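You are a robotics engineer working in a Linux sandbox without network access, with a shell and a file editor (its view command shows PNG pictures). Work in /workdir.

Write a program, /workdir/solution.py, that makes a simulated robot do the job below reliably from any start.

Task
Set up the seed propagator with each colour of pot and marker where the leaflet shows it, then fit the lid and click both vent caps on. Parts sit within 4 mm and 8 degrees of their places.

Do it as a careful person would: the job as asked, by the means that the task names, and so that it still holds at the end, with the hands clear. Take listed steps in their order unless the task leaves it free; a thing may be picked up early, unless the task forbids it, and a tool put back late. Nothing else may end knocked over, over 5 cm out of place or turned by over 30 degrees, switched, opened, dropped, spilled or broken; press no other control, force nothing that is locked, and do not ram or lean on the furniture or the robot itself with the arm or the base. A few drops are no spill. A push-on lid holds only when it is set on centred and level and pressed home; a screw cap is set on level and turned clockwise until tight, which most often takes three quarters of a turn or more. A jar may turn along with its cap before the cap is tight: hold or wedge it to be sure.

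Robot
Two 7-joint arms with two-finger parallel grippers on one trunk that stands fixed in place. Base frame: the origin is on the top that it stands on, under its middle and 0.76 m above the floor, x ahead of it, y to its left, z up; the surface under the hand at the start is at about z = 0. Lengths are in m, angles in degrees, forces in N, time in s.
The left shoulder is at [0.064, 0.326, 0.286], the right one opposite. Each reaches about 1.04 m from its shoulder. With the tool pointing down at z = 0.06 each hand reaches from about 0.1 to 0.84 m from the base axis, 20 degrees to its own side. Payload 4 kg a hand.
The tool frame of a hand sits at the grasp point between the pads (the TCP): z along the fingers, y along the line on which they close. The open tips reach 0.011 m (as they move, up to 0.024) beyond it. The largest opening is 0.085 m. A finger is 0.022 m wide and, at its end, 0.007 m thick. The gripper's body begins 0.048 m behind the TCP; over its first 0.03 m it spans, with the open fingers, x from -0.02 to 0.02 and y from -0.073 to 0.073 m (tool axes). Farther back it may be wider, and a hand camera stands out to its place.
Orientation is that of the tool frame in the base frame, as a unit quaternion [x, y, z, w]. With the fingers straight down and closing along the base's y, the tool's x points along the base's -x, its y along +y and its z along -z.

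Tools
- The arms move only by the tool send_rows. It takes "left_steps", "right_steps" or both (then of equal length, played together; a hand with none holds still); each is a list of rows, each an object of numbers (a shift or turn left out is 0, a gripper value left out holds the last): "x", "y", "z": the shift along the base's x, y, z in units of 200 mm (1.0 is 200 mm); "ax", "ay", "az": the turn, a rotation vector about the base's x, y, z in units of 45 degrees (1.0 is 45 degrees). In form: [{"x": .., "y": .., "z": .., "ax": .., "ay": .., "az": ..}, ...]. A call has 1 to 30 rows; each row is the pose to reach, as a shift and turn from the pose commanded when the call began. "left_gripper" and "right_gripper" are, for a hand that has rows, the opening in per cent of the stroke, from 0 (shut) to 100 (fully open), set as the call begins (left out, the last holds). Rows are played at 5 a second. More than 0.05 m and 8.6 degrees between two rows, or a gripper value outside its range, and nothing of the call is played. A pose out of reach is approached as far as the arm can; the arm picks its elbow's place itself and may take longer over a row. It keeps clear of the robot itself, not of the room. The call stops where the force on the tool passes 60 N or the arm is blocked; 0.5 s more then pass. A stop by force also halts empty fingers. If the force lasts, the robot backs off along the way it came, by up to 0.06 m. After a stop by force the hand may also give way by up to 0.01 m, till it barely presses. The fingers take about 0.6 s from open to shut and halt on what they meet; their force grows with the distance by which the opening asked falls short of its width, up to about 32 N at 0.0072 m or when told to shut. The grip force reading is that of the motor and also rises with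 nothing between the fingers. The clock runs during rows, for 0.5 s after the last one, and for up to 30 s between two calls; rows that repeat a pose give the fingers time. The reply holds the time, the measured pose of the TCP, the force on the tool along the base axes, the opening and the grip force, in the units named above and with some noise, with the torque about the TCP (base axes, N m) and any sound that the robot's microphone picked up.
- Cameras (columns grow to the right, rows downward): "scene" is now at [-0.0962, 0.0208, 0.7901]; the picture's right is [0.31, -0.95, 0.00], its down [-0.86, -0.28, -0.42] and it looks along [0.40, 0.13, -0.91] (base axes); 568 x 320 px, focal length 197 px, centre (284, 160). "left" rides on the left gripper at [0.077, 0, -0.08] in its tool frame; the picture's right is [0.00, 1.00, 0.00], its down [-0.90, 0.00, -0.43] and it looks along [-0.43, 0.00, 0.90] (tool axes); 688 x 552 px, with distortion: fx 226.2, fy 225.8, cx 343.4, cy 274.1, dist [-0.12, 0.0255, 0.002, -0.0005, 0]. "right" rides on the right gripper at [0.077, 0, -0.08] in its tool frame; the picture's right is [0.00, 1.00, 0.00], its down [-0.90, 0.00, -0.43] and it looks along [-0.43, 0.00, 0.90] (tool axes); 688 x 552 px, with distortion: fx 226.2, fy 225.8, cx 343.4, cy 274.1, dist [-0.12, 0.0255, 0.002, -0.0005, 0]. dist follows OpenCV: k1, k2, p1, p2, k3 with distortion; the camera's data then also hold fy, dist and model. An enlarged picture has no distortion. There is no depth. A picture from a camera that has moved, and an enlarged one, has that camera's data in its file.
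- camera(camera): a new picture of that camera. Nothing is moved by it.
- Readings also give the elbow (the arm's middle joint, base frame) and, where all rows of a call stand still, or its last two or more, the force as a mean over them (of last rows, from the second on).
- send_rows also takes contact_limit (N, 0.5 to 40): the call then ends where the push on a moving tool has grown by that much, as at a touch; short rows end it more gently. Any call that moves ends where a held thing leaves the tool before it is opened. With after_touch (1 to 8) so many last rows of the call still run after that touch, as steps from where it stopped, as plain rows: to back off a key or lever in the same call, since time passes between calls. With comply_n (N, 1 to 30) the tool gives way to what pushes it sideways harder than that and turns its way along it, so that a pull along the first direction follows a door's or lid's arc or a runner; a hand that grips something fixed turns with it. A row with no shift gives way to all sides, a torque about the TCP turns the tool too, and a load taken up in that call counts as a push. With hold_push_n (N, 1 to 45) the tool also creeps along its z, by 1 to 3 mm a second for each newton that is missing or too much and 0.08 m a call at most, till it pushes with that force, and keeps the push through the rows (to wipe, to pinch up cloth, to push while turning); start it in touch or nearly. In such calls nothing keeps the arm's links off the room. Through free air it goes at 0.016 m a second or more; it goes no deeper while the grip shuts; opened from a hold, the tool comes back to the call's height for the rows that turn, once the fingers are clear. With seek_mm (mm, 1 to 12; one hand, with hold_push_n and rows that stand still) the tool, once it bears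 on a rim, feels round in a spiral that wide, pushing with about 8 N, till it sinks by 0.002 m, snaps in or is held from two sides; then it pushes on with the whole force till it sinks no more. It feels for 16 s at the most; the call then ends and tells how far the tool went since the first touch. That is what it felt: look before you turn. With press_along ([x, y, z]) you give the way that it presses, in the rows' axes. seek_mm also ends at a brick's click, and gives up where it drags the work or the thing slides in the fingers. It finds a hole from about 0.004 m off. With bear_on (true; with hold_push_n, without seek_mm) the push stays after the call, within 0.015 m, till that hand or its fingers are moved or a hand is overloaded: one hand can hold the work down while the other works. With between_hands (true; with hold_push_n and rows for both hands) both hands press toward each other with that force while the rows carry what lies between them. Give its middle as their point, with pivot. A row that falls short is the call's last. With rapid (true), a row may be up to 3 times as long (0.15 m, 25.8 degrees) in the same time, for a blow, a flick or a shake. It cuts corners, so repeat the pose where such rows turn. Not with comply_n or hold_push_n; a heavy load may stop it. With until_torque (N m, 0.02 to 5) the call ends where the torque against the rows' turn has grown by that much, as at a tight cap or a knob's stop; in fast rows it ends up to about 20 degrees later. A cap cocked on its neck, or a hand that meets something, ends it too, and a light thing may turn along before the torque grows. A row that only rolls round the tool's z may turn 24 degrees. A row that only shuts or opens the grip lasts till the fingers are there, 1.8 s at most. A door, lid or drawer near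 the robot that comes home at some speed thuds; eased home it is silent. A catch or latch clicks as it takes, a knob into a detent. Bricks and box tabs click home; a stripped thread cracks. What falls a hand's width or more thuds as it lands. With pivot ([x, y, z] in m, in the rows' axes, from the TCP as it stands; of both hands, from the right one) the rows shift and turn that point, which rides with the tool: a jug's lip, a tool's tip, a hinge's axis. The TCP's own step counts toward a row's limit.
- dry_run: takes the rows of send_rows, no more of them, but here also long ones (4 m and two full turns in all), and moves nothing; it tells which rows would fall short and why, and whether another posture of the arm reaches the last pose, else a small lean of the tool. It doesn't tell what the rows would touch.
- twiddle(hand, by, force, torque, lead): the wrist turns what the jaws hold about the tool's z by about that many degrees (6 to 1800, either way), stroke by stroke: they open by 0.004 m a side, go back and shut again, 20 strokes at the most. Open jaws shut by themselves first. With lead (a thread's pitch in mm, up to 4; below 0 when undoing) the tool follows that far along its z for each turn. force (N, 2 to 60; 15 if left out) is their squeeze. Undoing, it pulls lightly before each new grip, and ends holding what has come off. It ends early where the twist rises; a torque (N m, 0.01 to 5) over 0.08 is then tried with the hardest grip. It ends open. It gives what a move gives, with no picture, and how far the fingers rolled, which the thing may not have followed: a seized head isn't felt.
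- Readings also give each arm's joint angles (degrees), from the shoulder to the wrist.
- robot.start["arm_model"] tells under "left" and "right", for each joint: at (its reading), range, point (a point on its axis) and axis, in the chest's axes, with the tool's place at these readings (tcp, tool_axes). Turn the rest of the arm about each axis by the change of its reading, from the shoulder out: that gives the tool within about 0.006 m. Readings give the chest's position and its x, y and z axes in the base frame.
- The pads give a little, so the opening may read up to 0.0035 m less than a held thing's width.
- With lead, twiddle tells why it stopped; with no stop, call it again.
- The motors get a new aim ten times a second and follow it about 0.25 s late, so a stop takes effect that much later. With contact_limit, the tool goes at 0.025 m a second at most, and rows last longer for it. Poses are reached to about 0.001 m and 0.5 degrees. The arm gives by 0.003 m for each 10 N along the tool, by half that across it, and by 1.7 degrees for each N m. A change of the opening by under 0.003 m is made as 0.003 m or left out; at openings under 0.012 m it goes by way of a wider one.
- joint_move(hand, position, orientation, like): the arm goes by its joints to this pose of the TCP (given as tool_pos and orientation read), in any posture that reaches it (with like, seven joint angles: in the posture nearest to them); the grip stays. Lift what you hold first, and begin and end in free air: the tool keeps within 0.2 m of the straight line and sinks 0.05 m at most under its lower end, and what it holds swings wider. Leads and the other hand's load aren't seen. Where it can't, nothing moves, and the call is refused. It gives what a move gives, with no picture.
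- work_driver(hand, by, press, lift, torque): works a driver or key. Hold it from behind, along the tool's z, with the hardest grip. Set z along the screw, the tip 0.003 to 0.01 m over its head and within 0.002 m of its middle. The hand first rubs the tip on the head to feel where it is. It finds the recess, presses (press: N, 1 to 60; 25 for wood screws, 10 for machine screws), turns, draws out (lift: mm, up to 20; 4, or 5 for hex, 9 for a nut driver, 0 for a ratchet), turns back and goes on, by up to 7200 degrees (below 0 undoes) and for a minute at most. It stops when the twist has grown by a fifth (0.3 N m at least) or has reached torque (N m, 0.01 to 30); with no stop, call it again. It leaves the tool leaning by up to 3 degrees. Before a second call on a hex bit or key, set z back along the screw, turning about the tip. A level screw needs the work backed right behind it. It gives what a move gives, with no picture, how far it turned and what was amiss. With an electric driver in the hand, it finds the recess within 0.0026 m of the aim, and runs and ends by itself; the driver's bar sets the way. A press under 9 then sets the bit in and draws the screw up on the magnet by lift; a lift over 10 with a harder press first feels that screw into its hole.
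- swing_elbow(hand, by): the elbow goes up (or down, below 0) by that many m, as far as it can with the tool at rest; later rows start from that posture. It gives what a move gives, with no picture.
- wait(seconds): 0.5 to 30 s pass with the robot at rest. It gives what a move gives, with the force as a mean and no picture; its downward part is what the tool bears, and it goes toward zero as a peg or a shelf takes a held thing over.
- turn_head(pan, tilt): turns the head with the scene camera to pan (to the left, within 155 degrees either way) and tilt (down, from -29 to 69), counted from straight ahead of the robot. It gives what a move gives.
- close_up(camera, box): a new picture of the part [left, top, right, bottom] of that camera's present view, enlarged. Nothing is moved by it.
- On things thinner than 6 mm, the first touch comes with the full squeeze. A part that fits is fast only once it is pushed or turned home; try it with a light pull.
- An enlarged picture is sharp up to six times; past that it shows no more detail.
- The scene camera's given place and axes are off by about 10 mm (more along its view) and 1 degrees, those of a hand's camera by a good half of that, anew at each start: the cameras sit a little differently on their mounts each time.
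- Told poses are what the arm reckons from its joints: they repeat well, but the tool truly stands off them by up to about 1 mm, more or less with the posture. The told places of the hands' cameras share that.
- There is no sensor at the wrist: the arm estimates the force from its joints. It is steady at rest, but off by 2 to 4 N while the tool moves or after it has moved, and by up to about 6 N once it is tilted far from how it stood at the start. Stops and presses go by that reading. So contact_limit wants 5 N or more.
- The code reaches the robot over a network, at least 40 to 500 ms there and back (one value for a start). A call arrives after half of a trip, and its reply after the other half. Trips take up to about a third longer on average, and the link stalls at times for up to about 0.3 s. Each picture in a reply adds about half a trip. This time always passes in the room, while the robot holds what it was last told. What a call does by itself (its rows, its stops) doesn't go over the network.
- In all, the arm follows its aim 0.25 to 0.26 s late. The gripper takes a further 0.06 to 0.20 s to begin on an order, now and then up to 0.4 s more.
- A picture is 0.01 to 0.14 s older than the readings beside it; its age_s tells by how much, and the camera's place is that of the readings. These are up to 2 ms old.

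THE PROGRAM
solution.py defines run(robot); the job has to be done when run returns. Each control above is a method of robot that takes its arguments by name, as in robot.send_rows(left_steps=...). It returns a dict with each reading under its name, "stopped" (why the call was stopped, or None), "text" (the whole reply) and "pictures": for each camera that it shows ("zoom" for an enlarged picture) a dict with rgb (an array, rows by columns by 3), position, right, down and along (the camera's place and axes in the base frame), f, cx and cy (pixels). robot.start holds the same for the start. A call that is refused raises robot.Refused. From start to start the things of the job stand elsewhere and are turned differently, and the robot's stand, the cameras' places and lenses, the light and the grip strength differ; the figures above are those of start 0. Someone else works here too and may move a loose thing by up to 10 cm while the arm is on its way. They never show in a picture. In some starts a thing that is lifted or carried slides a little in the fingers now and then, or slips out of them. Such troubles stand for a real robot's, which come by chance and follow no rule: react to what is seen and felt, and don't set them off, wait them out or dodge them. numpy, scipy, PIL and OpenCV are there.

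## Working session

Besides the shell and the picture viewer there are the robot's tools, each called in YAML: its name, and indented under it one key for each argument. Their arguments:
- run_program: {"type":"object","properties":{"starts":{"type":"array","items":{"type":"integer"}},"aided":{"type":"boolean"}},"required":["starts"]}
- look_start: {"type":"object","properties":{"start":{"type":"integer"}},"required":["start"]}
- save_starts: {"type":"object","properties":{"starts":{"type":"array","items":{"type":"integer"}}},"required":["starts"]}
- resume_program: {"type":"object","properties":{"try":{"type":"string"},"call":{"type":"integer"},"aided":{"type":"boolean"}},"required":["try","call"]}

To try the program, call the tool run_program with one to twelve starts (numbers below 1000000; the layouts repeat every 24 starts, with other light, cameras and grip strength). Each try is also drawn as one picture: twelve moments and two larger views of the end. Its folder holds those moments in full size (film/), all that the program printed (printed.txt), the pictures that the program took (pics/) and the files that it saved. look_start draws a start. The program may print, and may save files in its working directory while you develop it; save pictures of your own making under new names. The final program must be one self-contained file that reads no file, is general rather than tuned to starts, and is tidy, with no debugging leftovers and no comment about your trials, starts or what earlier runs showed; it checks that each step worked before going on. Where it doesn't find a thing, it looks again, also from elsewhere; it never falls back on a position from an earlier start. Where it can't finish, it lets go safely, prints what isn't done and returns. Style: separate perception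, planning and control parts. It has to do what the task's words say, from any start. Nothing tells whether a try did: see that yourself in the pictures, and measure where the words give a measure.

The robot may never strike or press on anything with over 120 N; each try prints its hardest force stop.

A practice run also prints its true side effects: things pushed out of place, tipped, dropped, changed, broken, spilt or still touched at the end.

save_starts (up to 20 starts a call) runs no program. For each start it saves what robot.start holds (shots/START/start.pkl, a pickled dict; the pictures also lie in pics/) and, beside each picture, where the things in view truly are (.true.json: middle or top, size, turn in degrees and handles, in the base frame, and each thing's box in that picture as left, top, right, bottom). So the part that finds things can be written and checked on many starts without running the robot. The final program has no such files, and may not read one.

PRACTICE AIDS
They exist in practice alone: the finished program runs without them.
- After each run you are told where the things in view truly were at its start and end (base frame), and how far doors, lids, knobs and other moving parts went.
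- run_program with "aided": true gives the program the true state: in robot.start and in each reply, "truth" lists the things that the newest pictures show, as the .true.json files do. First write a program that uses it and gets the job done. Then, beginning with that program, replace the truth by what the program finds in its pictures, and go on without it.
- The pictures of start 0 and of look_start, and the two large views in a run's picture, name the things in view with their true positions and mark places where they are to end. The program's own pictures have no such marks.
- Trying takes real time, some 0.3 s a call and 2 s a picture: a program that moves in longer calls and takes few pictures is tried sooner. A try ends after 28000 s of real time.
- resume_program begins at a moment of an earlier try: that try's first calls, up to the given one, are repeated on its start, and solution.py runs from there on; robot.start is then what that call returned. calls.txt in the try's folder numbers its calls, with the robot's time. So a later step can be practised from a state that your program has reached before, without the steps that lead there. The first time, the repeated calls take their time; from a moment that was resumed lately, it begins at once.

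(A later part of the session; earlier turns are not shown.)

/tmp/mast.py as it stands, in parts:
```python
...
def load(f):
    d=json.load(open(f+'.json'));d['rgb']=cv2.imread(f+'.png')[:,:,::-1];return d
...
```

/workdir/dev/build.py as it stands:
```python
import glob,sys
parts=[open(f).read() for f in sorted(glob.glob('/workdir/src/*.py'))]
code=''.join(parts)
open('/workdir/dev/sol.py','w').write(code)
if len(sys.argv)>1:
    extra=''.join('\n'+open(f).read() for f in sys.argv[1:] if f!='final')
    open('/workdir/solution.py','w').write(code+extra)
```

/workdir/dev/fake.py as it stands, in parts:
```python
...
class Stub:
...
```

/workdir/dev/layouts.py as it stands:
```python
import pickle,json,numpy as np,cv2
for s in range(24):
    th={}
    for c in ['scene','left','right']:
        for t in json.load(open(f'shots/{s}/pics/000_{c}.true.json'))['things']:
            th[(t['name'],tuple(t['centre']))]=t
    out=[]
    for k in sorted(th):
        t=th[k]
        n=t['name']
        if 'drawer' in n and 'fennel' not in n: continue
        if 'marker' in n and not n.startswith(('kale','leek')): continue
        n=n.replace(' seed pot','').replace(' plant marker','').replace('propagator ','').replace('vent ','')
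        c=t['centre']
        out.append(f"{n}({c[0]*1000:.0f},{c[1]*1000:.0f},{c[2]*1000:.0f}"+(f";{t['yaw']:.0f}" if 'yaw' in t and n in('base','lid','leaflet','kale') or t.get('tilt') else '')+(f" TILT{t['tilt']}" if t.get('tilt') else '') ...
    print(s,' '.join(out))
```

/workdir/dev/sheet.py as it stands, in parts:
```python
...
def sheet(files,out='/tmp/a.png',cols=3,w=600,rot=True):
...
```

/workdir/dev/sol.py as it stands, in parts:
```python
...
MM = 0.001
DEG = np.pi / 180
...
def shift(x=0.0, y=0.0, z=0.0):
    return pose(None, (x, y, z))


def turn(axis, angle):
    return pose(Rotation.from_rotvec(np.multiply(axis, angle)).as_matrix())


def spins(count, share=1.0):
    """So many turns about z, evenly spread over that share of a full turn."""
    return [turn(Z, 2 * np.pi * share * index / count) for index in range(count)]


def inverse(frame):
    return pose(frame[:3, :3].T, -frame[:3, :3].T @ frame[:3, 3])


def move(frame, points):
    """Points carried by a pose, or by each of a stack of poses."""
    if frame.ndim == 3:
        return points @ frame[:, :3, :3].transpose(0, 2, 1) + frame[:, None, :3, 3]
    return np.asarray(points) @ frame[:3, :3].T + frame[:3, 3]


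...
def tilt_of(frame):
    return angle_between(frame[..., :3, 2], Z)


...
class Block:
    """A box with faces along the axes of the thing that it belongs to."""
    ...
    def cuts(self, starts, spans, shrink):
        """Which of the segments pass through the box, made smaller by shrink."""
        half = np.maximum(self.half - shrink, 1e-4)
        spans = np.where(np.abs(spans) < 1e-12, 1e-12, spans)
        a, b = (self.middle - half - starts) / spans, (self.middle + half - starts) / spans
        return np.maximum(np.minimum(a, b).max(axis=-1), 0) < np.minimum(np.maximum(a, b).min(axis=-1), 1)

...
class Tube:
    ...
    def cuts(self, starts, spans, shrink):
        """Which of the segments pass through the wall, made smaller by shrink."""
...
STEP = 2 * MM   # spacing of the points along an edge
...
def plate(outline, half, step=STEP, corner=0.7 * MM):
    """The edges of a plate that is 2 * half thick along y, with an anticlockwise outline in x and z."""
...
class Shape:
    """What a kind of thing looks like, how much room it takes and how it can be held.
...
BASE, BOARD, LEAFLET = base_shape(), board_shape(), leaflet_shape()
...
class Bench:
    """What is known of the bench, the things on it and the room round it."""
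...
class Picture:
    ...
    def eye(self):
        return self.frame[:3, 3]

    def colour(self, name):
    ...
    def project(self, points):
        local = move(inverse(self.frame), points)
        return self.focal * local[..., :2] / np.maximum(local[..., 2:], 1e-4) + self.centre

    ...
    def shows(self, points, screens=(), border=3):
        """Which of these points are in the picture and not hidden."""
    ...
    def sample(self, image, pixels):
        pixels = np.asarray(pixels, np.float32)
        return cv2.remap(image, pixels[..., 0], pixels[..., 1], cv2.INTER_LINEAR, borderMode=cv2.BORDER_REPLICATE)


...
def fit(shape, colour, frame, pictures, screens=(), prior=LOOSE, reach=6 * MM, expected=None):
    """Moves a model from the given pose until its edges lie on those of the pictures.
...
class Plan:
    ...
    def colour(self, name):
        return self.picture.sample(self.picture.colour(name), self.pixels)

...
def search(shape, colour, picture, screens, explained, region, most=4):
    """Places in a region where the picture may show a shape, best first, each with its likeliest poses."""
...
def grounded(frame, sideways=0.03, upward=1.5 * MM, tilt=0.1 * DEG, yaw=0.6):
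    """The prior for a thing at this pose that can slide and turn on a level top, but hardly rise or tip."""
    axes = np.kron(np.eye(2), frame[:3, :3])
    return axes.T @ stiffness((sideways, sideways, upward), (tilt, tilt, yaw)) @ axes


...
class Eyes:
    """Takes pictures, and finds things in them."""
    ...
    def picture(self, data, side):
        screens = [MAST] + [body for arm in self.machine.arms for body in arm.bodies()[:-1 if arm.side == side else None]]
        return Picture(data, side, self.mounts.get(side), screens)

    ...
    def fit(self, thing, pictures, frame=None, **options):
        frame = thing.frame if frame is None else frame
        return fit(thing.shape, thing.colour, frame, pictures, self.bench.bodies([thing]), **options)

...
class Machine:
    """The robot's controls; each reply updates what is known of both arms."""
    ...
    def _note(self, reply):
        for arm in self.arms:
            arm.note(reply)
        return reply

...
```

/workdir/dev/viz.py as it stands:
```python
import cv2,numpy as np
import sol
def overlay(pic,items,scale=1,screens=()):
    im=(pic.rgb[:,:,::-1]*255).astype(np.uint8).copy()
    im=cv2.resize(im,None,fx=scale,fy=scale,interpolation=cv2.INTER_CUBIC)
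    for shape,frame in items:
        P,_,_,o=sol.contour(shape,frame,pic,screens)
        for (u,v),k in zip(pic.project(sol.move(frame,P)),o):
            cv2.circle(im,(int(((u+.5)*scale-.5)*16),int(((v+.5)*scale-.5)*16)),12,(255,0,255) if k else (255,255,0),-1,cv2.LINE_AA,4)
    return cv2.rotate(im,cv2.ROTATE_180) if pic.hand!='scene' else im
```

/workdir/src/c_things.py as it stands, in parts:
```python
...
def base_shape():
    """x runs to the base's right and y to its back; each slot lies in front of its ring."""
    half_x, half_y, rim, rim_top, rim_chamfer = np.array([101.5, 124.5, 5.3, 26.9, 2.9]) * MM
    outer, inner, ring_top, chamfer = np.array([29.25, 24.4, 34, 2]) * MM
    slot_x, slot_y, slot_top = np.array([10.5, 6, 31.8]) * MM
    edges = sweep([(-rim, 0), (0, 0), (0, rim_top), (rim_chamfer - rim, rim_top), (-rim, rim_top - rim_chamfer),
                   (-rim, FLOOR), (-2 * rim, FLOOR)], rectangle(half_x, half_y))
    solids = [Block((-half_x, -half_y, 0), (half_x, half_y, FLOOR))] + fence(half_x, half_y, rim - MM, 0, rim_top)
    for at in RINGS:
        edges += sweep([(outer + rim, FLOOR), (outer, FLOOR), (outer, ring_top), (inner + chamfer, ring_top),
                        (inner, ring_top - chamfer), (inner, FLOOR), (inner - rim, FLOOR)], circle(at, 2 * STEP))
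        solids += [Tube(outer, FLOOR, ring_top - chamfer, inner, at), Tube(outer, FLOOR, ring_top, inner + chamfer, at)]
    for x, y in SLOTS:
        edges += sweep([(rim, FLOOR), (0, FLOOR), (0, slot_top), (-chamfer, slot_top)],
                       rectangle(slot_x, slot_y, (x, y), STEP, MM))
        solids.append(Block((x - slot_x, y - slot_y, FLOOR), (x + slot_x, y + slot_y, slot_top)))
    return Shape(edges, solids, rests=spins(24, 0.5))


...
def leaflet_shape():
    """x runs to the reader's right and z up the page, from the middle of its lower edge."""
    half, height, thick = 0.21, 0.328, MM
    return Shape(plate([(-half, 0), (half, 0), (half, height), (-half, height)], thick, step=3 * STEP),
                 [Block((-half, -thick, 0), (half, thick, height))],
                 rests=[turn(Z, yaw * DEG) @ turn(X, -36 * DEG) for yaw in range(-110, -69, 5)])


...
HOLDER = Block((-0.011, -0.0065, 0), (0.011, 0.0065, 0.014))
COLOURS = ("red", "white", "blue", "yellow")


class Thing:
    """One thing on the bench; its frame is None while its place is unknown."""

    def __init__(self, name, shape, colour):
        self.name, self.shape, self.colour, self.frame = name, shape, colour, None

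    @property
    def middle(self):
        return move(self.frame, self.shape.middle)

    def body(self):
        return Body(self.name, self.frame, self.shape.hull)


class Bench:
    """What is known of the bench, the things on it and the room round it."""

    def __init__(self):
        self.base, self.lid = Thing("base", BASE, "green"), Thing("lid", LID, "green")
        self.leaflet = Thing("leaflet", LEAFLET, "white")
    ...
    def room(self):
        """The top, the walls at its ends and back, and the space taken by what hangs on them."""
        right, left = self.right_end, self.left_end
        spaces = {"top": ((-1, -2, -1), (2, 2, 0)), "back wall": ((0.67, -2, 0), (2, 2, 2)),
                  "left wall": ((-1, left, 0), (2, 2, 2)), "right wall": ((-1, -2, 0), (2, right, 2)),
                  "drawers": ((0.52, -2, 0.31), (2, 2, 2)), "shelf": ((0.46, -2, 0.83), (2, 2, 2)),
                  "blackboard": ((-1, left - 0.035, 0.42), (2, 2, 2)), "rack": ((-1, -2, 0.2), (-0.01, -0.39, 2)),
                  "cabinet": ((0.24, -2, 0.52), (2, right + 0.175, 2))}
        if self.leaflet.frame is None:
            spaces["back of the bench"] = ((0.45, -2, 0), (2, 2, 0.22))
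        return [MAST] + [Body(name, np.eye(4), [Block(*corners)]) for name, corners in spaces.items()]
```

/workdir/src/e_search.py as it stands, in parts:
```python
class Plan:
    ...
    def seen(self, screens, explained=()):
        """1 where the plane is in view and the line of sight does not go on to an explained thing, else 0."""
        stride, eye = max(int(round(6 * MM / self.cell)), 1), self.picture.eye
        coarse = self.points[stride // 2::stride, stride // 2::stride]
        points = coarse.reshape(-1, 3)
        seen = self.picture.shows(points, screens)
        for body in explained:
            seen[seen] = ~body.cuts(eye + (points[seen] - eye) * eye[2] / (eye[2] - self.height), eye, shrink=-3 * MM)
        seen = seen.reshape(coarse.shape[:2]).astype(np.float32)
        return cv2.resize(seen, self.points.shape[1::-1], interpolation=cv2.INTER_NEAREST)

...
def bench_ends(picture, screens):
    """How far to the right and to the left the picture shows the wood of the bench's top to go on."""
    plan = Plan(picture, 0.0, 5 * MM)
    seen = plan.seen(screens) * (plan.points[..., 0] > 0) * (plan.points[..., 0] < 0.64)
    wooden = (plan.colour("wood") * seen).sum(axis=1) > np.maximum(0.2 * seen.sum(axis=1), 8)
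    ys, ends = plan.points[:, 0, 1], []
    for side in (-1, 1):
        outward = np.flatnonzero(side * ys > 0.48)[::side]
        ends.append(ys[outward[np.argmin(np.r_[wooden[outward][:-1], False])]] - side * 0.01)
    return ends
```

```bash
cd /workdir; python3 dev/layouts.py; cat /tmp/t_leaf.py; cat dev/sheet.py; ls runs; ls start0/pics
```

```text
0 blue(492,320,27) fennel drawer(603,148,376) kale(400,408,50;-90) leek(400,222,50) base(284,50,17;-93) lid(276,-226,74;-88) red(340,297,37) cap(147,233,18) cap(269,199,18) white(167,412,37) yellow(326,499,27)
1 blue(186,332,27) fennel drawer(603,-2,376) kale(390,265,50;-90) leaflet(558,-150,133;-89) leek(392,79,50) base(238,-109,17;85) lid(260,-351,74;88) red(319,172,37) cap(121,58,16;117 TILT27) cap(342,51,18) white(142,141,37) yellow(344,277,37)
2 blue(207,391,37) fennel drawer(603,198,376) kale(394,484,50;-89) leaflet(553,111,133;-91) leek(397,298,50) base(302,81,17;-85) lid(253,-208,74;81) red(292,404,37) cap(130,149,8) cap(134,267,15;-73 TILT25) white(173,502,37) yellow(329,488,37)
3 blue(159,427,27) fennel drawer(603,98,376) kale(400,358,50;-90) leek(400,172,50) base(293,1,17;-93) lid(257,-279,74;176) red(312,238,37) cap(121,55,8) cap(189,186,18) white(415,445,27) yellow(301,438,27)
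4 blue(487,346,27) fennel drawer(603,98,376) kale(400,358,50;-90) leaflet(556,-26,133;-92) leek(400,172,50) base(304,-5,17;-88) lid(231,-251,74;-177) red(344,305,37) cap(215,173,18) cap(310,196,18) white(164,338,37) yellow(246,441,27)
5 blue(455,365,32;89 TILT17) fennel drawer(603,198,376) kale(400,458,50;-90) leaflet(555,62,133;-88) leek(400,272,50) base(268,108,17;-88) lid(266,-169,74;-88) red(334,366,37) cap(186,281,18) cap(337,286,18) white(164,487,37) yellow(296,552,25;17 TILT84)
6 blue(171,334,27) fennel drawer(603,-2,376) kale(400,258,50;-90) leaflet(564,-120,133;-91) leek(400,72,50) base(320,-111,17;-88) lid(294,-380,74;-88) red(293,118,37) seed pot board(285,165,12) cap(127,-55,8) cap(196,39,18) white(170,120,37) yellow(274,350,27)
7 blue(206,342,37) fennel drawer(603,98,376) kale(400,358,50;-90) leaflet(551,-10,133;-90) leek(400,172,50) base(300,-4,17;-87) lid(287,-277,74;-90) red(289,280,37) seed pot board(285,265,12) cap(123,91,8) cap(290,153,18) white(116,221,32;140 TILT18) yellow(342,437,27)
8 blue(114,203,32;113 TILT17) fennel drawer(603,48,376) kale(390,322,50;-85) leek(405,137,50) base(318,-64,17;-84) lid(257,-299,74;89) red(314,212,37) cap(187,96,18) cap(242,134,18) white(158,365,27) yellow(319,411,26;163 TILT83)
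9 blue(191,336,37) fennel drawer(603,198,376) kale(393,456,50;-91) leek(390,270,50) base(283,84,17;-92) lid(320,-169,74;175) red(307,354,37) seed pot board(277,365,12) cap(179,265,18) cap(316,293,18) white(108,441,32;-154 TILT17) yellow(337,489,37)
10 blue(483,370,27) fennel drawer(603,99,376) kale(400,358,50;-90) leaflet(558,-22,133;-92) leek(400,172,50) base(291,-8,17;-94) lid(300,-278,74;-11) red(322,271,37) cap(117,58,8) cap(256,191,18) white(487,254,27) yellow(241,422,27)
11 blue(473,351,27) fennel drawer(603,98,376) kale(387,354,50;-89) leaflet(565,-10,133;-90) leek(391,168,50) base(273,-12,17;-89) lid(311,-255,74;106) red(317,243,37) seed pot board(274,259,12) cap(271,148,18) cap(341,167,18) white(217,443,27) yellow(336,368,37)
12 blue(150,239,37) fennel drawer(603,-2,376) kale(413,251,50;-91) leek(409,65,50) base(254,-95,17;-89) lid(261,-411,74;-86) red(326,150,37) cap(229,-249,15;107 TILT24) cap(279,72,18) white(125,108,32;-113 TILT17) yellow(255,279,37)
13 blue(185,298,37) fennel drawer(603,98,376) kale(400,358,50;-90) leaflet(565,-10,133;-90) leek(400,172,50) base(295,-10,17;-90) lid(259,-271,74;-11) red(333,303,37) cap(128,192,16;74 TILT27) cap(196,129,16;-101 TILT28) white(138,451,25;-146 TILT84) yellow(336,391,37)
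14 blue(93,129,33;-107 TILT19) fennel drawer(603,-2,376) kale(379,254,50;-91) leaflet(562,-140,133;-91) leek(374,68,50) base(274,-113,17;97) lid(282,-367,74;95) red(280,174,37) cap(215,78,18) cap(281,48,18) white(175,282,37) yellow(321,357,27)
15 blue(474,436,27) fennel drawer(603,198,376) kale(400,458,50;-90) leek(400,272,50) base(305,74,17;-85) lid(285,-185,74;-90) red(340,306,37) cap(144,262,18) cap(241,298,18) white(148,488,37) yellow(245,445,37)
16 blue(483,472,27) fennel drawer(603,198,376) kale(400,458,50;-90) leaflet(565,90,133;-90) leek(400,272,50) base(282,88,17;-88) lid(253,-184,74;164) red(337,351,37) seed pot board(285,365,12) cap(145,293,18) cap(253,229,16;-111 TILT29) white(142,458,37) yellow(263,535,27)
17 blue(229,419,27) fennel drawer(603,98,376) kale(408,357,50;-88) leaflet(565,-10,133;-90) leek(415,171,50) base(291,-26,17;-94) lid(285,-285,74;-90) red(303,206,37) cap(155,131,15;-62 TILT24) cap(225,120,15;-5 TILT26) white(181,251,37) yellow(324,457,27)
18 blue(473,247,27) fennel drawer(603,99,376) kale(387,365,50;-89) leek(388,179,50) base(286,-14,17;-92) lid(240,-297,74;174) red(248,289,37) cap(127,168,18) cap(287,134,16;-40 TILT27) white(159,437,27) yellow(255,429,27)
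19 blue(368,351,27) fennel drawer(603,-2,376) kale(387,283,50;-87) leek(397,97,50) base(299,-87,17;-92) lid(262,-346,74;179) red(289,175,37) cap(121,-46,8) cap(356,84,18) white(135,141,37) yellow(251,290,37)
20 blue(120,223,32;20 TILT19) kale(403,264,50;-91) leaflet(565,-110,133;-90) leek(401,78,50) lid board(287,-369,5) base(310,-96,17;86) lid(236,-380,74;0) red(247,163,37) seed pot board(287,172,12) cap(135,21,8) cap(142,91,18) white(218,253,37) yellow(287,339,27)
21 blue(479,406,27) fennel drawer(603,148,376) kale(400,408,50;-90) leek(400,222,50) base(292,51,17;-97) lid(230,-222,74;2) red(307,316,37) cap(278,229,18) cap(357,210,18) white(212,442,37) yellow(333,468,32;-29 TILT15)
22 blue(456,327,32;-58 TILT16) fennel drawer(603,98,376) kale(396,378,50;-87) leaflet(561,-13,133;-92) leek(405,192,50) base(290,-23,17;-85) lid(278,-295,74;-112) red(235,250,37) cap(126,183,14;111 TILT19) cap(228,139,15;13 TILT26) white(214,424,32;-126 TILT19) yellow(340,395,37)
23 blue(131,224,33;-104 TILT20) fennel drawer(603,99,376) kale(416,359,50;-91) leaflet(565,-10,133;-90) leek(411,173,50) base(276,-18,17;-82) lid(285,-285,74;-90) red(297,252,37) seed pot board(299,269,12) cap(209,198,18) cap(301,156,18) white(166,319,37) yellow(263,380,37)
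import sys;sys.path.insert(0,'/workdir/dev')
from fake import *
from viz import overlay
from sheet import sheet
import time
np.set_printoptions(precision=1,suppress=True,linewidth=200)
ims=[]
for n in (0,1,2,24):
    o=pickle.load(open(f'/workdir/runs/006_start{n}/out.pkl','rb'))
    m=Machine(Stub(n%24));b=Bench();E=Eyes(m,b)
    for i in (0,1,2):
        m._note(o[i]);side='right' if i==0 else 'left';pic=E.picture(o[i]['pictures'][side],side)
        print(n,i,'ends',np.array(bench_ends(pic,[]))*1000)
    m._note(o[3]);pic=E.picture(o[3]['pictures']['left'],'left');z=E.picture(o[4]['pictures']['zoom'],'left')
    t=[t for t in o[3]['truth'] if t['name']=='leaflet'][0];t0=time.time()
    pl=search(LEAFLET,'white',pic,[],[],np.array([(.5,-.5),(.62,.5)]))
    for p in pl[:2]:
        for fr in p[:2]:
            f=fit(LEAFLET,'white',shift(z=-.005)@fr,[pic],prior=grounded(fr,upward=3*MM,tilt=.5*DEG),reach=30*MM)
            print(n,(move(fr,LEAFLET.middle)-t['centre'])/MM,(move(f.frame,LEAFLET.middle)-t['centre'])/MM,round(yaw_of(f.frame)/DEG,1),t['yaw'],round(f.quality,2),f.count,round(time.time()-t0,1))
    f=fit(LEAFLET,'white',shift(z=-.005)@pl[0][0],[pic],prior=grounded(pl[0][0],upward=3*MM,tilt=.5*DEG),reach=30*MM)
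    if n<2:
        ims.append(overlay(pic,[(LEAFLET,f.frame)]));ims.append(cv2.rotate(cv2.cvtColor((pic.colour('white')*255).astype(np.uint8),cv2.COLOR_GRAY2BGR),cv2.ROTATE_180))
        xs,zs=np.meshgrid(np.arange(-.21,.21,.0005),np.arange(.328,0,-.0005))
        r=(z.sample(z.rgb,z.project(move(f.frame,np.dstack([xs,0*xs-.001,zs]))))*255).astype(np.uint8)[:,:,::-1].copy()
        for x in range(-200,201,50): cv2.line(r,(2*(x+210),0),(2*(x+210),655),(255,0,255),1)
        for zz in range(0,328,50): cv2.line(r,(0,2*(328-zz)),(839,2*(328-zz)),(255,0,255),1)
        ims.append(r)
sheet(ims,'/tmp/a.png',3,660)
import sys,cv2,numpy as np,glob
def sheet(files,out='/tmp/a.png',cols=3,w=600,rot=True):
    ims=[]
    for f in files:
        im=cv2.imread(f) if isinstance(f,str) else f
        if rot and isinstance(f,str) and 'scene' not in f and 'film' not in f: im=cv2.rotate(im,cv2.ROTATE_180)
        h=int(w*0.8)
        s=min(w/im.shape[1],h/im.shape[0])
        im=cv2.resize(im,None,fx=s,fy=s,interpolation=cv2.INTER_AREA if s<1 else cv2.INTER_CUBIC)
        c=np.zeros((h,w,3),np.uint8);c[:im.shape[0],:im.shape[1]]=im[:h,:w]
        if isinstance(f,str): cv2.putText(c,f.split('/')[-1],(3,14),0,0.5,(255,0,255),1)
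        ims.append(c)
    while len(ims)%cols: ims.append(ims[0]*0)
    cv2.imwrite(out,np.vstack([np.hstack(ims[i:i+cols]) for i in range(0,len(ims),cols)]))
if __name__=='__main__':
    sheet(sys.argv[3:],cols=int(sys.argv[1]),w=int(sys.argv[2]))
002_start1
004_start0
005_start0
006_start0
006_start1
006_start2
006_start24
007_start0
008_start0
009_start0
000_left.json
000_left.png
000_right.json
000_right.png
000_scene.json
000_scene.png
```

View /workdir/start0/pics/000_scene.png

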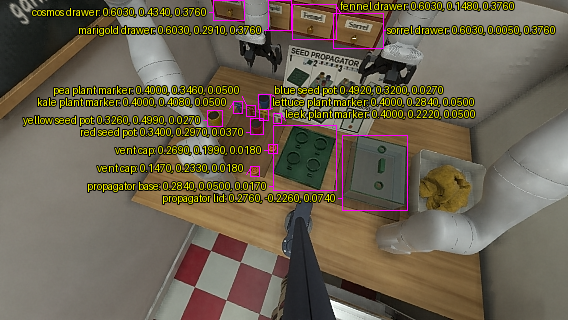

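```bash
cd /workdir; cat > /tmp/t1.py <<'EOF'
import sys;sys.path.insert(0,'/workdir/dev')
from fake import *
from sheet import sheet
ims=[]
for n in (0,1):
    o=pickle.load(open(f'/workdir/runs/006_start{n}/out.pkl','rb'))
    for i,k in ((3,'left'),(4,'zoom')):
        ims.append(cv2.rotate(o[i]['pictures'][k]['rgb'][:,:,::-1].copy(),cv2.ROTATE_180))
    print([t for t in o[3]['truth'] if t['name']=='leaflet'], o[3]['pictures']['left']['position'])
sheet(ims,'/tmp/a.png',2,800)
EOF
python3 /tmp/t1.py
```

```text
[{'name': 'leaflet', 'centre': [0.555, 0.025, 0.133], 'size': [0.42, 0.193, 0.265], 'yaw': -88.0, 'tilt': 0, 'foot_top_z': [0.0, 0.265]}] [0.2498 0.0499 0.2324]
[{'name': 'leaflet', 'centre': [0.558, -0.15, 0.133], 'size': [0.42, 0.193, 0.265], 'yaw': -89.0, 'tilt': 0, 'foot_top_z': [0.0, 0.265]}] [ 0.2501 -0.1094  0.2321]
```

View /tmp/a.png

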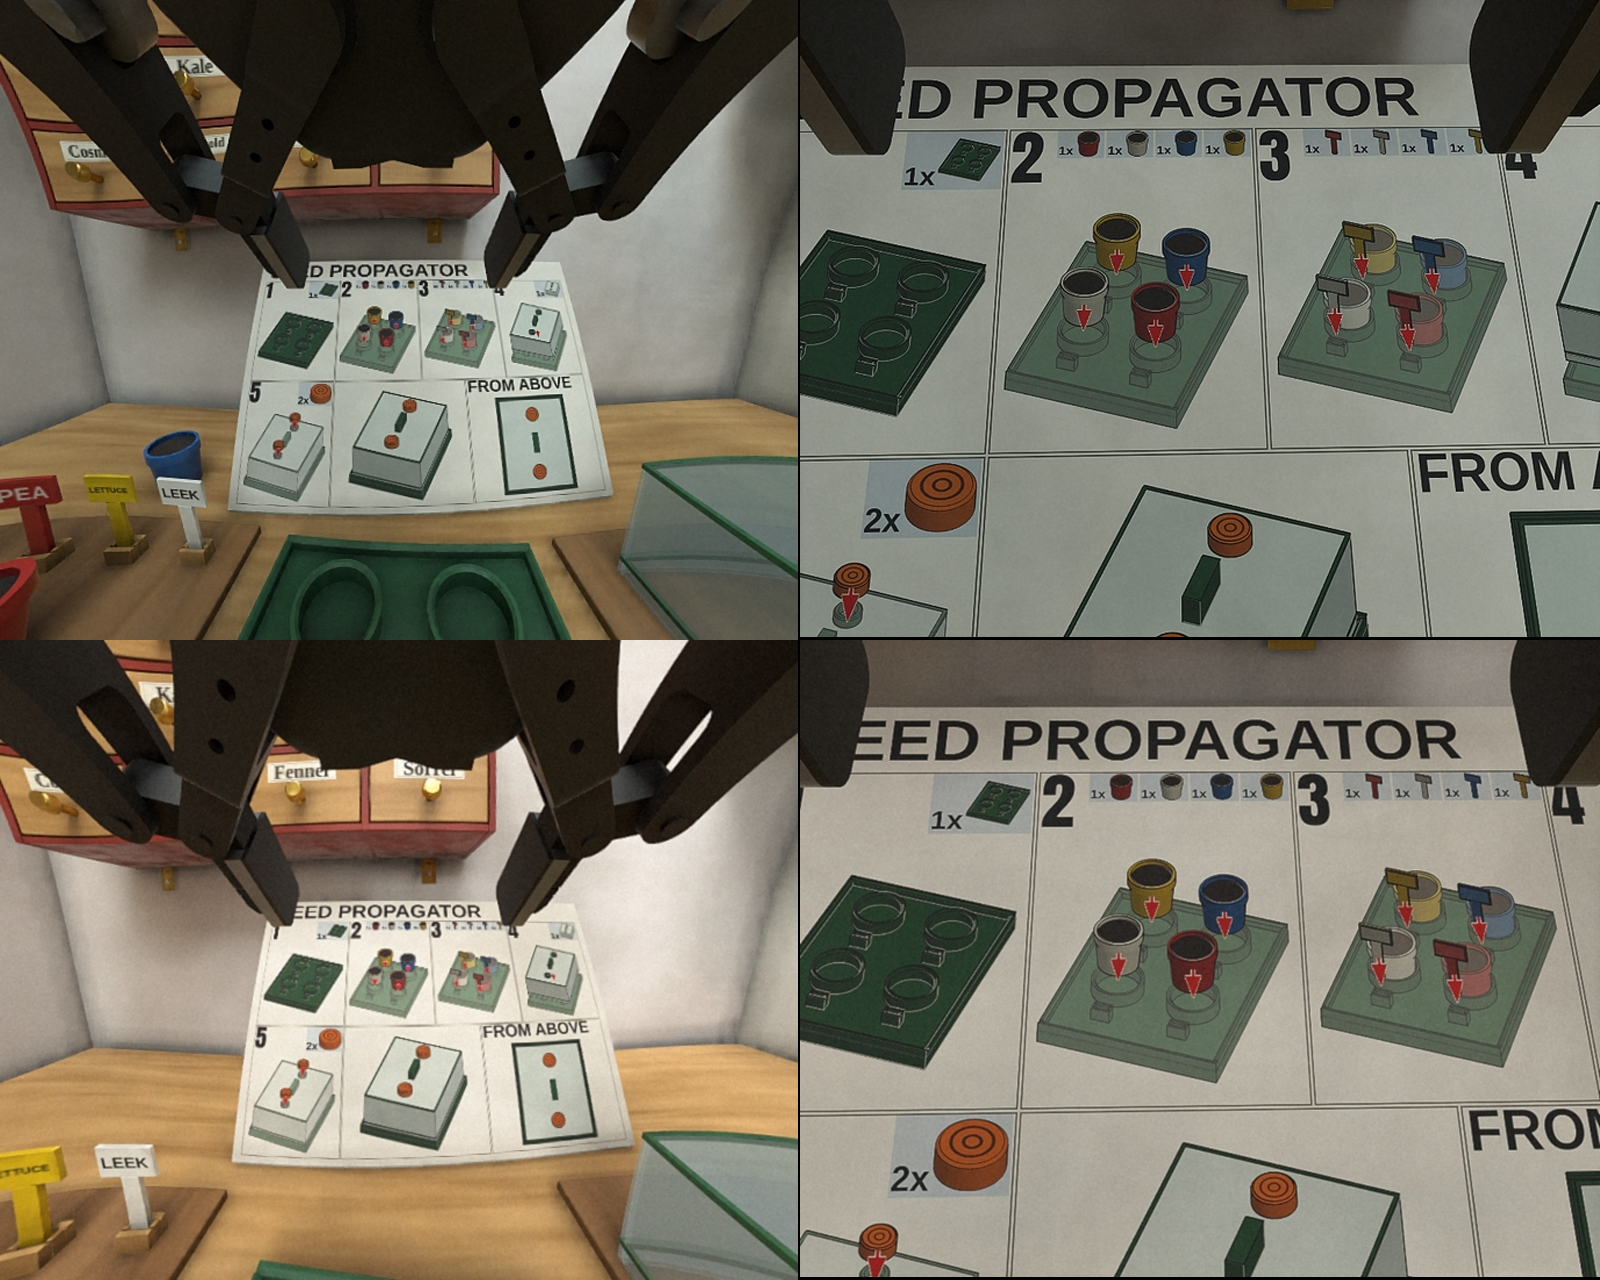

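```bash
cd /workdir; python3 - <<'EOF'
import re
p='src/c_things.py'; s=open(p).read()
s=s.replace('''    return Shape(plate([(-half, 0), (half, 0), (half, height), (-half, height)], thick, step=3 * STEP),
                 [Block((-half, -thick, 0), (half, thick, height))],
                 rests=[turn(Z, yaw * DEG) @ turn(X, -36 * DEG) for yaw in range(-110, -69, 5)])''','''    return Shape(plate([(-half, 0), (half, 0), (half, height), (-half, height)], thick, step=3 * STEP),
                 [Block((-half, -thick, 0), (half, thick, height / 3))], hull=[Block((-half, -thick, 0), (half, thick, height))],
                 rests=[turn(Z, yaw * DEG) @ turn(X, -36 * DEG) for yaw in range(-110, -69, 4)])''')
s=s.replace("return Shape(edges, solids, rests=spins(24, 0.5))","return Shape(edges, solids, rests=spins(48))")
s=s.replace('''class Thing:
    """One thing on the bench; its frame is None while its place is unknown."""

    def __init__(self, name, shape, colour):
        self.name, self.shape, self.colour, self.frame = name, shape, colour, None
''','''class Thing:
    """One thing. Its frame is None until it is found; it rides along with its carrier, a hand or another thing."""

    def __init__(self, name, shape, colour):
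        self.name, self.shape, self.colour = name, shape, colour
        self.carrier = self.local = None

    @property
    def frame(self):
        return self.local if self.carrier is None else self.carrier.frame @ self.local

    @frame.setter
    def frame(self, frame):
        self.local = frame if self.carrier is None else inverse(self.carrier.frame) @ frame

    def ride_on(self, carrier):
        frame, self.carrier = self.frame, carrier
        self.frame = frame
''')
open(p,'w').write(s)
p='src/e_search.py'; s=open(p).read()
s=s.replace('''        seen = self.picture.shows(points, screens)
        for body in explained:
            seen[seen] = ~body.cuts(eye + (points[seen] - eye) * eye[2] / (eye[2] - self.height), eye, shrink=-3 * MM)
''','''        ground = eye + (points - eye) * eye[2] / (eye[2] - self.height)
        seen = self.picture.shows(points, screens) & (ground[:, 0] < BENCH_DEPTH)
        for body in explained:
            seen[seen] = ~body.cuts(ground[seen], eye, shrink=-3 * MM)
''')
s=s.replace('''"""1 where the plane is in view and the line of sight does not go on to an explained thing, else 0."""''','''"""1 where the plane is in view and the line of sight goes on to the top past all explained things, else 0."""''')
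s=s.replace("(plan.points[..., 0] > 0) * (plan.points[..., 0] < 0.64)","(plan.points[..., 0] > 0)")
open(p,'w').write(s)
p='src/c_things.py'; s=open(p).read()
s=s.replace('COLOURS = ("red", "white", "blue", "yellow")','COLOURS = ("red", "white", "blue", "yellow")\nBENCH_DEPTH = 0.665')
s=s.replace('"back wall": ((0.67, -2, 0)','"back wall": ((BENCH_DEPTH, -2, 0)')
open(p,'w').write(s)
EOF
python3 dev/build.py; sed -i 's/sheet(ims,.*/sheet([ims[0],ims[2],ims[3],ims[5]],"\/tmp\/a.png",2,840)/' /tmp/t_leaf.py; python3 /tmp/t_leaf.py | grep -v ends
```

```text
0 [ 5.  -1.3  5.3] [ 2.4 -1.3  0.4] -88.6 -88.0 0.32 248 0.2
0 [ 5.  -7.2  5.3] [ 2.4 -1.4  0.4] -88.6 -88.0 0.31 248 0.2
1 [-9.8  3.3  5.3] [-13.3   0.5  -0.3] -88.2 -89.0 0.33 248 0.2
1 [-9.8 15.1  5.3] [-13.3   0.7  -0.4] -88.2 -89.0 0.33 248 0.2
1 [  7.9 249.3   5.3] [-20.3 259.2  -0.2] -88.7 -89.0 0.14 237 0.2
1 [ 13.8 249.3   5.3] [ 10.  250.6   0.5] -104.8 -89.0 0.02 256 0.3
2 [-10.8 -11.7   5.3] [-7.7 -5.5  2.9] -90.9 -91.0 0.48 248 0.2
2 [-10.8 -11.7   5.3] [-7.7 -5.6  2.9] -90.9 -91.0 0.48 248 0.2
2 [ 18.8 212.    5.3] [  9.7 222.8   1.6] -102.7 -91.0 0.14 256 0.2
2 [ 12.9 188.3   5.3] [ -0.7 184.8   2.2] -95.1 -91.0 0.2 256 0.2
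24 [-6.8  4.6  5.3] [-4.6  8.6 -0. ] -88.7 -88.0 0.31 248 0.2
24 [-12.8  -1.3   5.3] [-4.6  8.5 -0.1] -88.7 -88.0 0.3 248 0.2
24 [ -60.1 -201.3    5.3] [ -49.5 -194.4   -0.7] -113.1 -88.0 0.06 172 0.2
```

View /tmp/a.png

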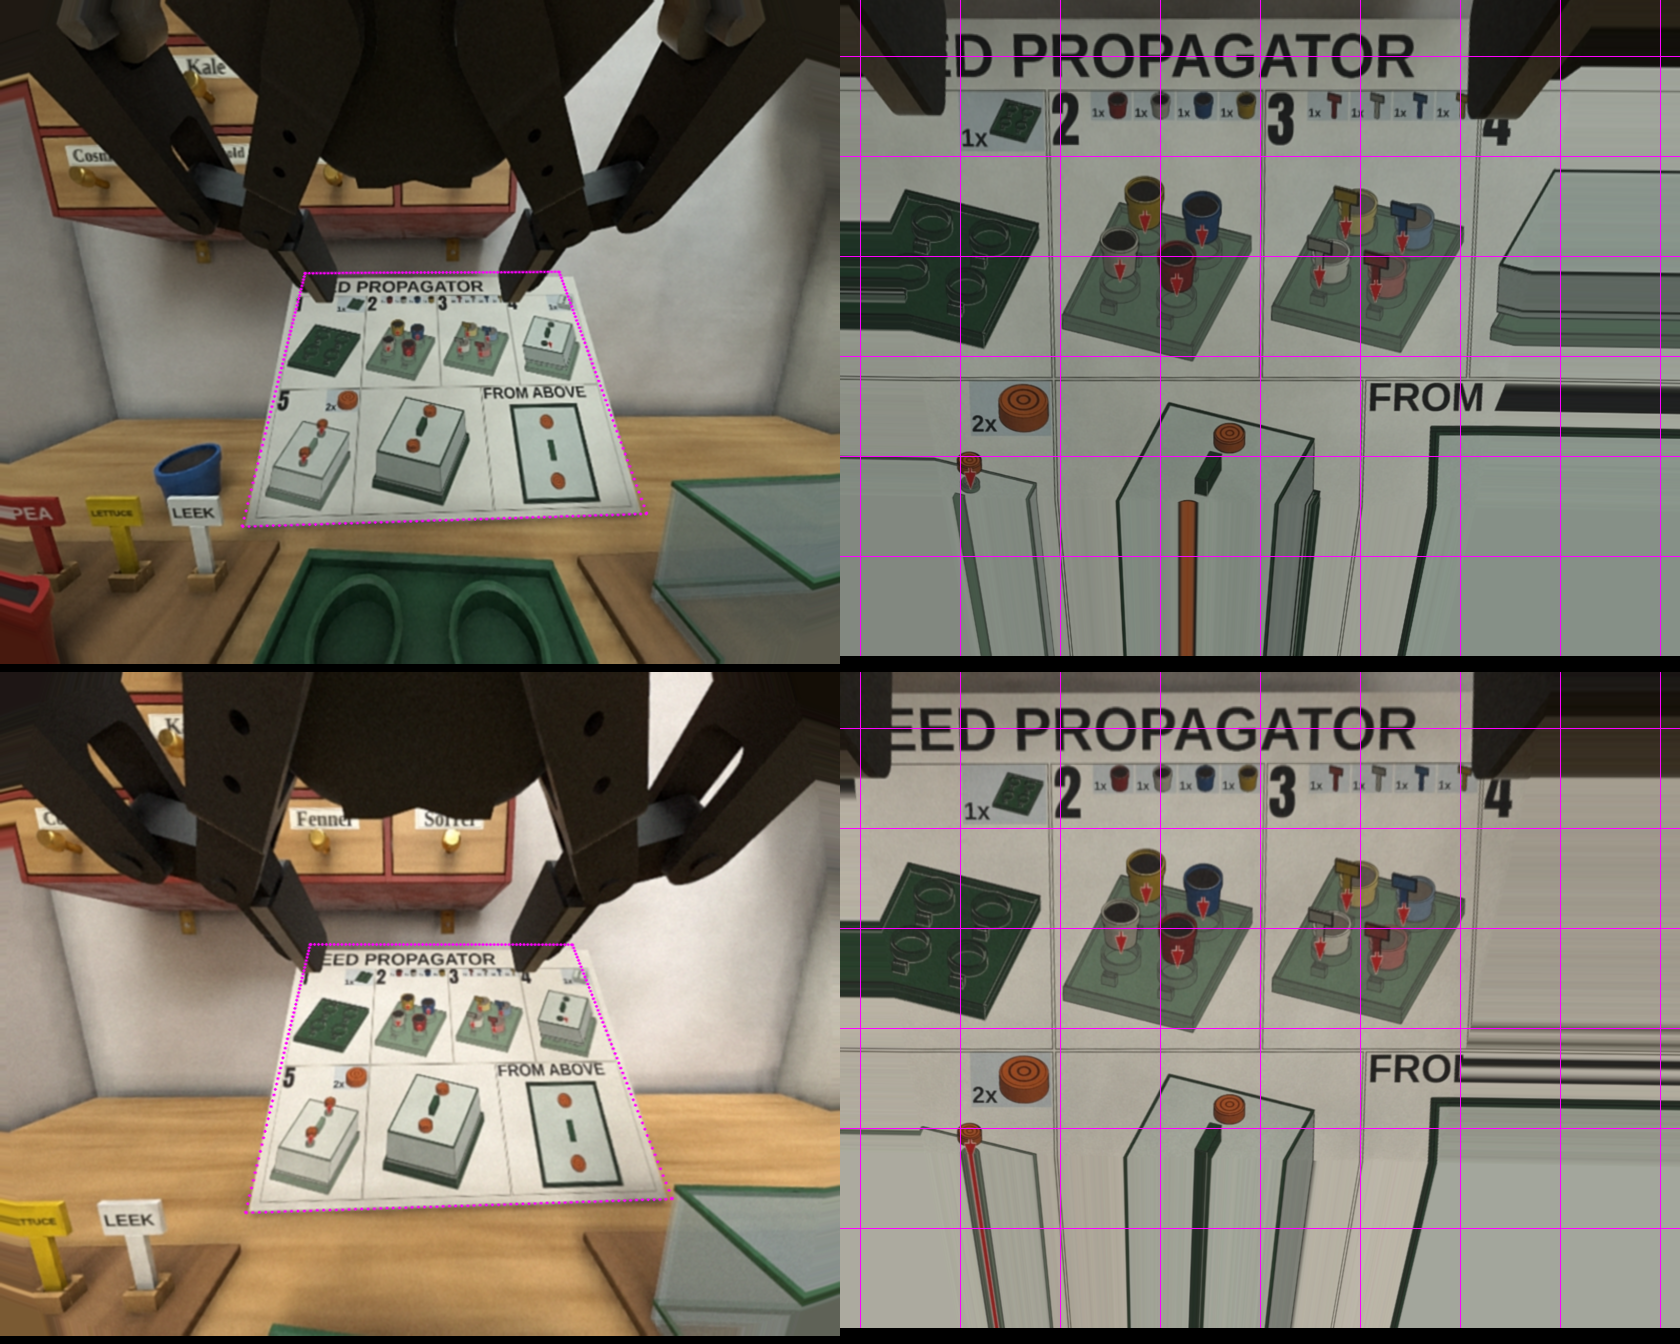

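```bash
cd /workdir; cat > /tmp/t2.py <<'EOF'
import sys;sys.path.insert(0,'/workdir/dev')
from fake import *
from viz import overlay
from sheet import sheet
np.set_printoptions(precision=1,suppress=True,linewidth=200)
ims=[]
for n in (0,1,2,24):
    o=pickle.load(open(f'/workdir/runs/006_start{n}/out.pkl','rb'))
    m=Machine(Stub(n%24));b=Bench();E=Eyes(m,b)
    m._note(o[3]);pic=E.picture(o[3]['pictures']['left'],'left');z=E.picture(o[4]['pictures']['zoom'],'left')
    fr=search(LEAFLET,'white',pic,[],[],np.array([(.5,-.5),(.62,.5)]))[0][0]
    fr=fit(LEAFLET,'white',shift(z=-.005)@fr,[pic],prior=grounded(fr,upward=1*MM,tilt=.5*DEG),reach=30*MM).frame
    pic._likeness['any']=pic.colour('white')
    for h in (.297,):
        half=.21
        S=Shape(plate([(-half,0),(half,0),(half,h),(-half,h)],MM,step=3*STEP),[Block((-half,-MM,0),(half,MM,h))],rests=[np.eye(4)])
        f0=fr@turn(X,9*DEG)
        f=fit(S,'white',f0,[pic],prior=grounded(f0,upward=1*MM,tilt=3*DEG),reach=10*MM)
        print(n,h,tilt_of(f.frame)/DEG,f.frame[:3,3]/MM,f.quality)
    if n<2:
        ims.append(overlay(pic,[(S,f.frame)]))
        xs,zs=np.meshgrid(np.arange(-.115,.115,.00025),np.arange(.31,.126,-.00025))
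        r=(z.sample(z.rgb,z.project(move(f.frame,np.dstack([xs,0*xs-.001,zs]))))*255).astype(np.uint8)[:,:,::-1].copy()
        for x in range(-100,101,20): cv2.line(r,(4*(x+115),0),(4*(x+115),1000),(255,0,255),1)
        for zz in range(140,310,20): cv2.line(r,(0,4*(310-zz)),(1000,4*(310-zz)),(255,0,255),1)
        ims.append(r)
sheet(ims,'/tmp/a.png',2,920)
EOF
python3 /tmp/t2.py
```

```text
0 0.297 28.60597321904391 [461.5  14.8   0.5] 0.36134453781512604
1 0.297 28.991251494524715 [ 448.2 -158.6    0.5] 0.35294117647058826
2 0.297 27.757062138294796 [450.9 109.    1.3] 0.5336134453781513
24 0.297 25.675106184405376 [454.1  24.5   0.6] 0.41596638655462187
```

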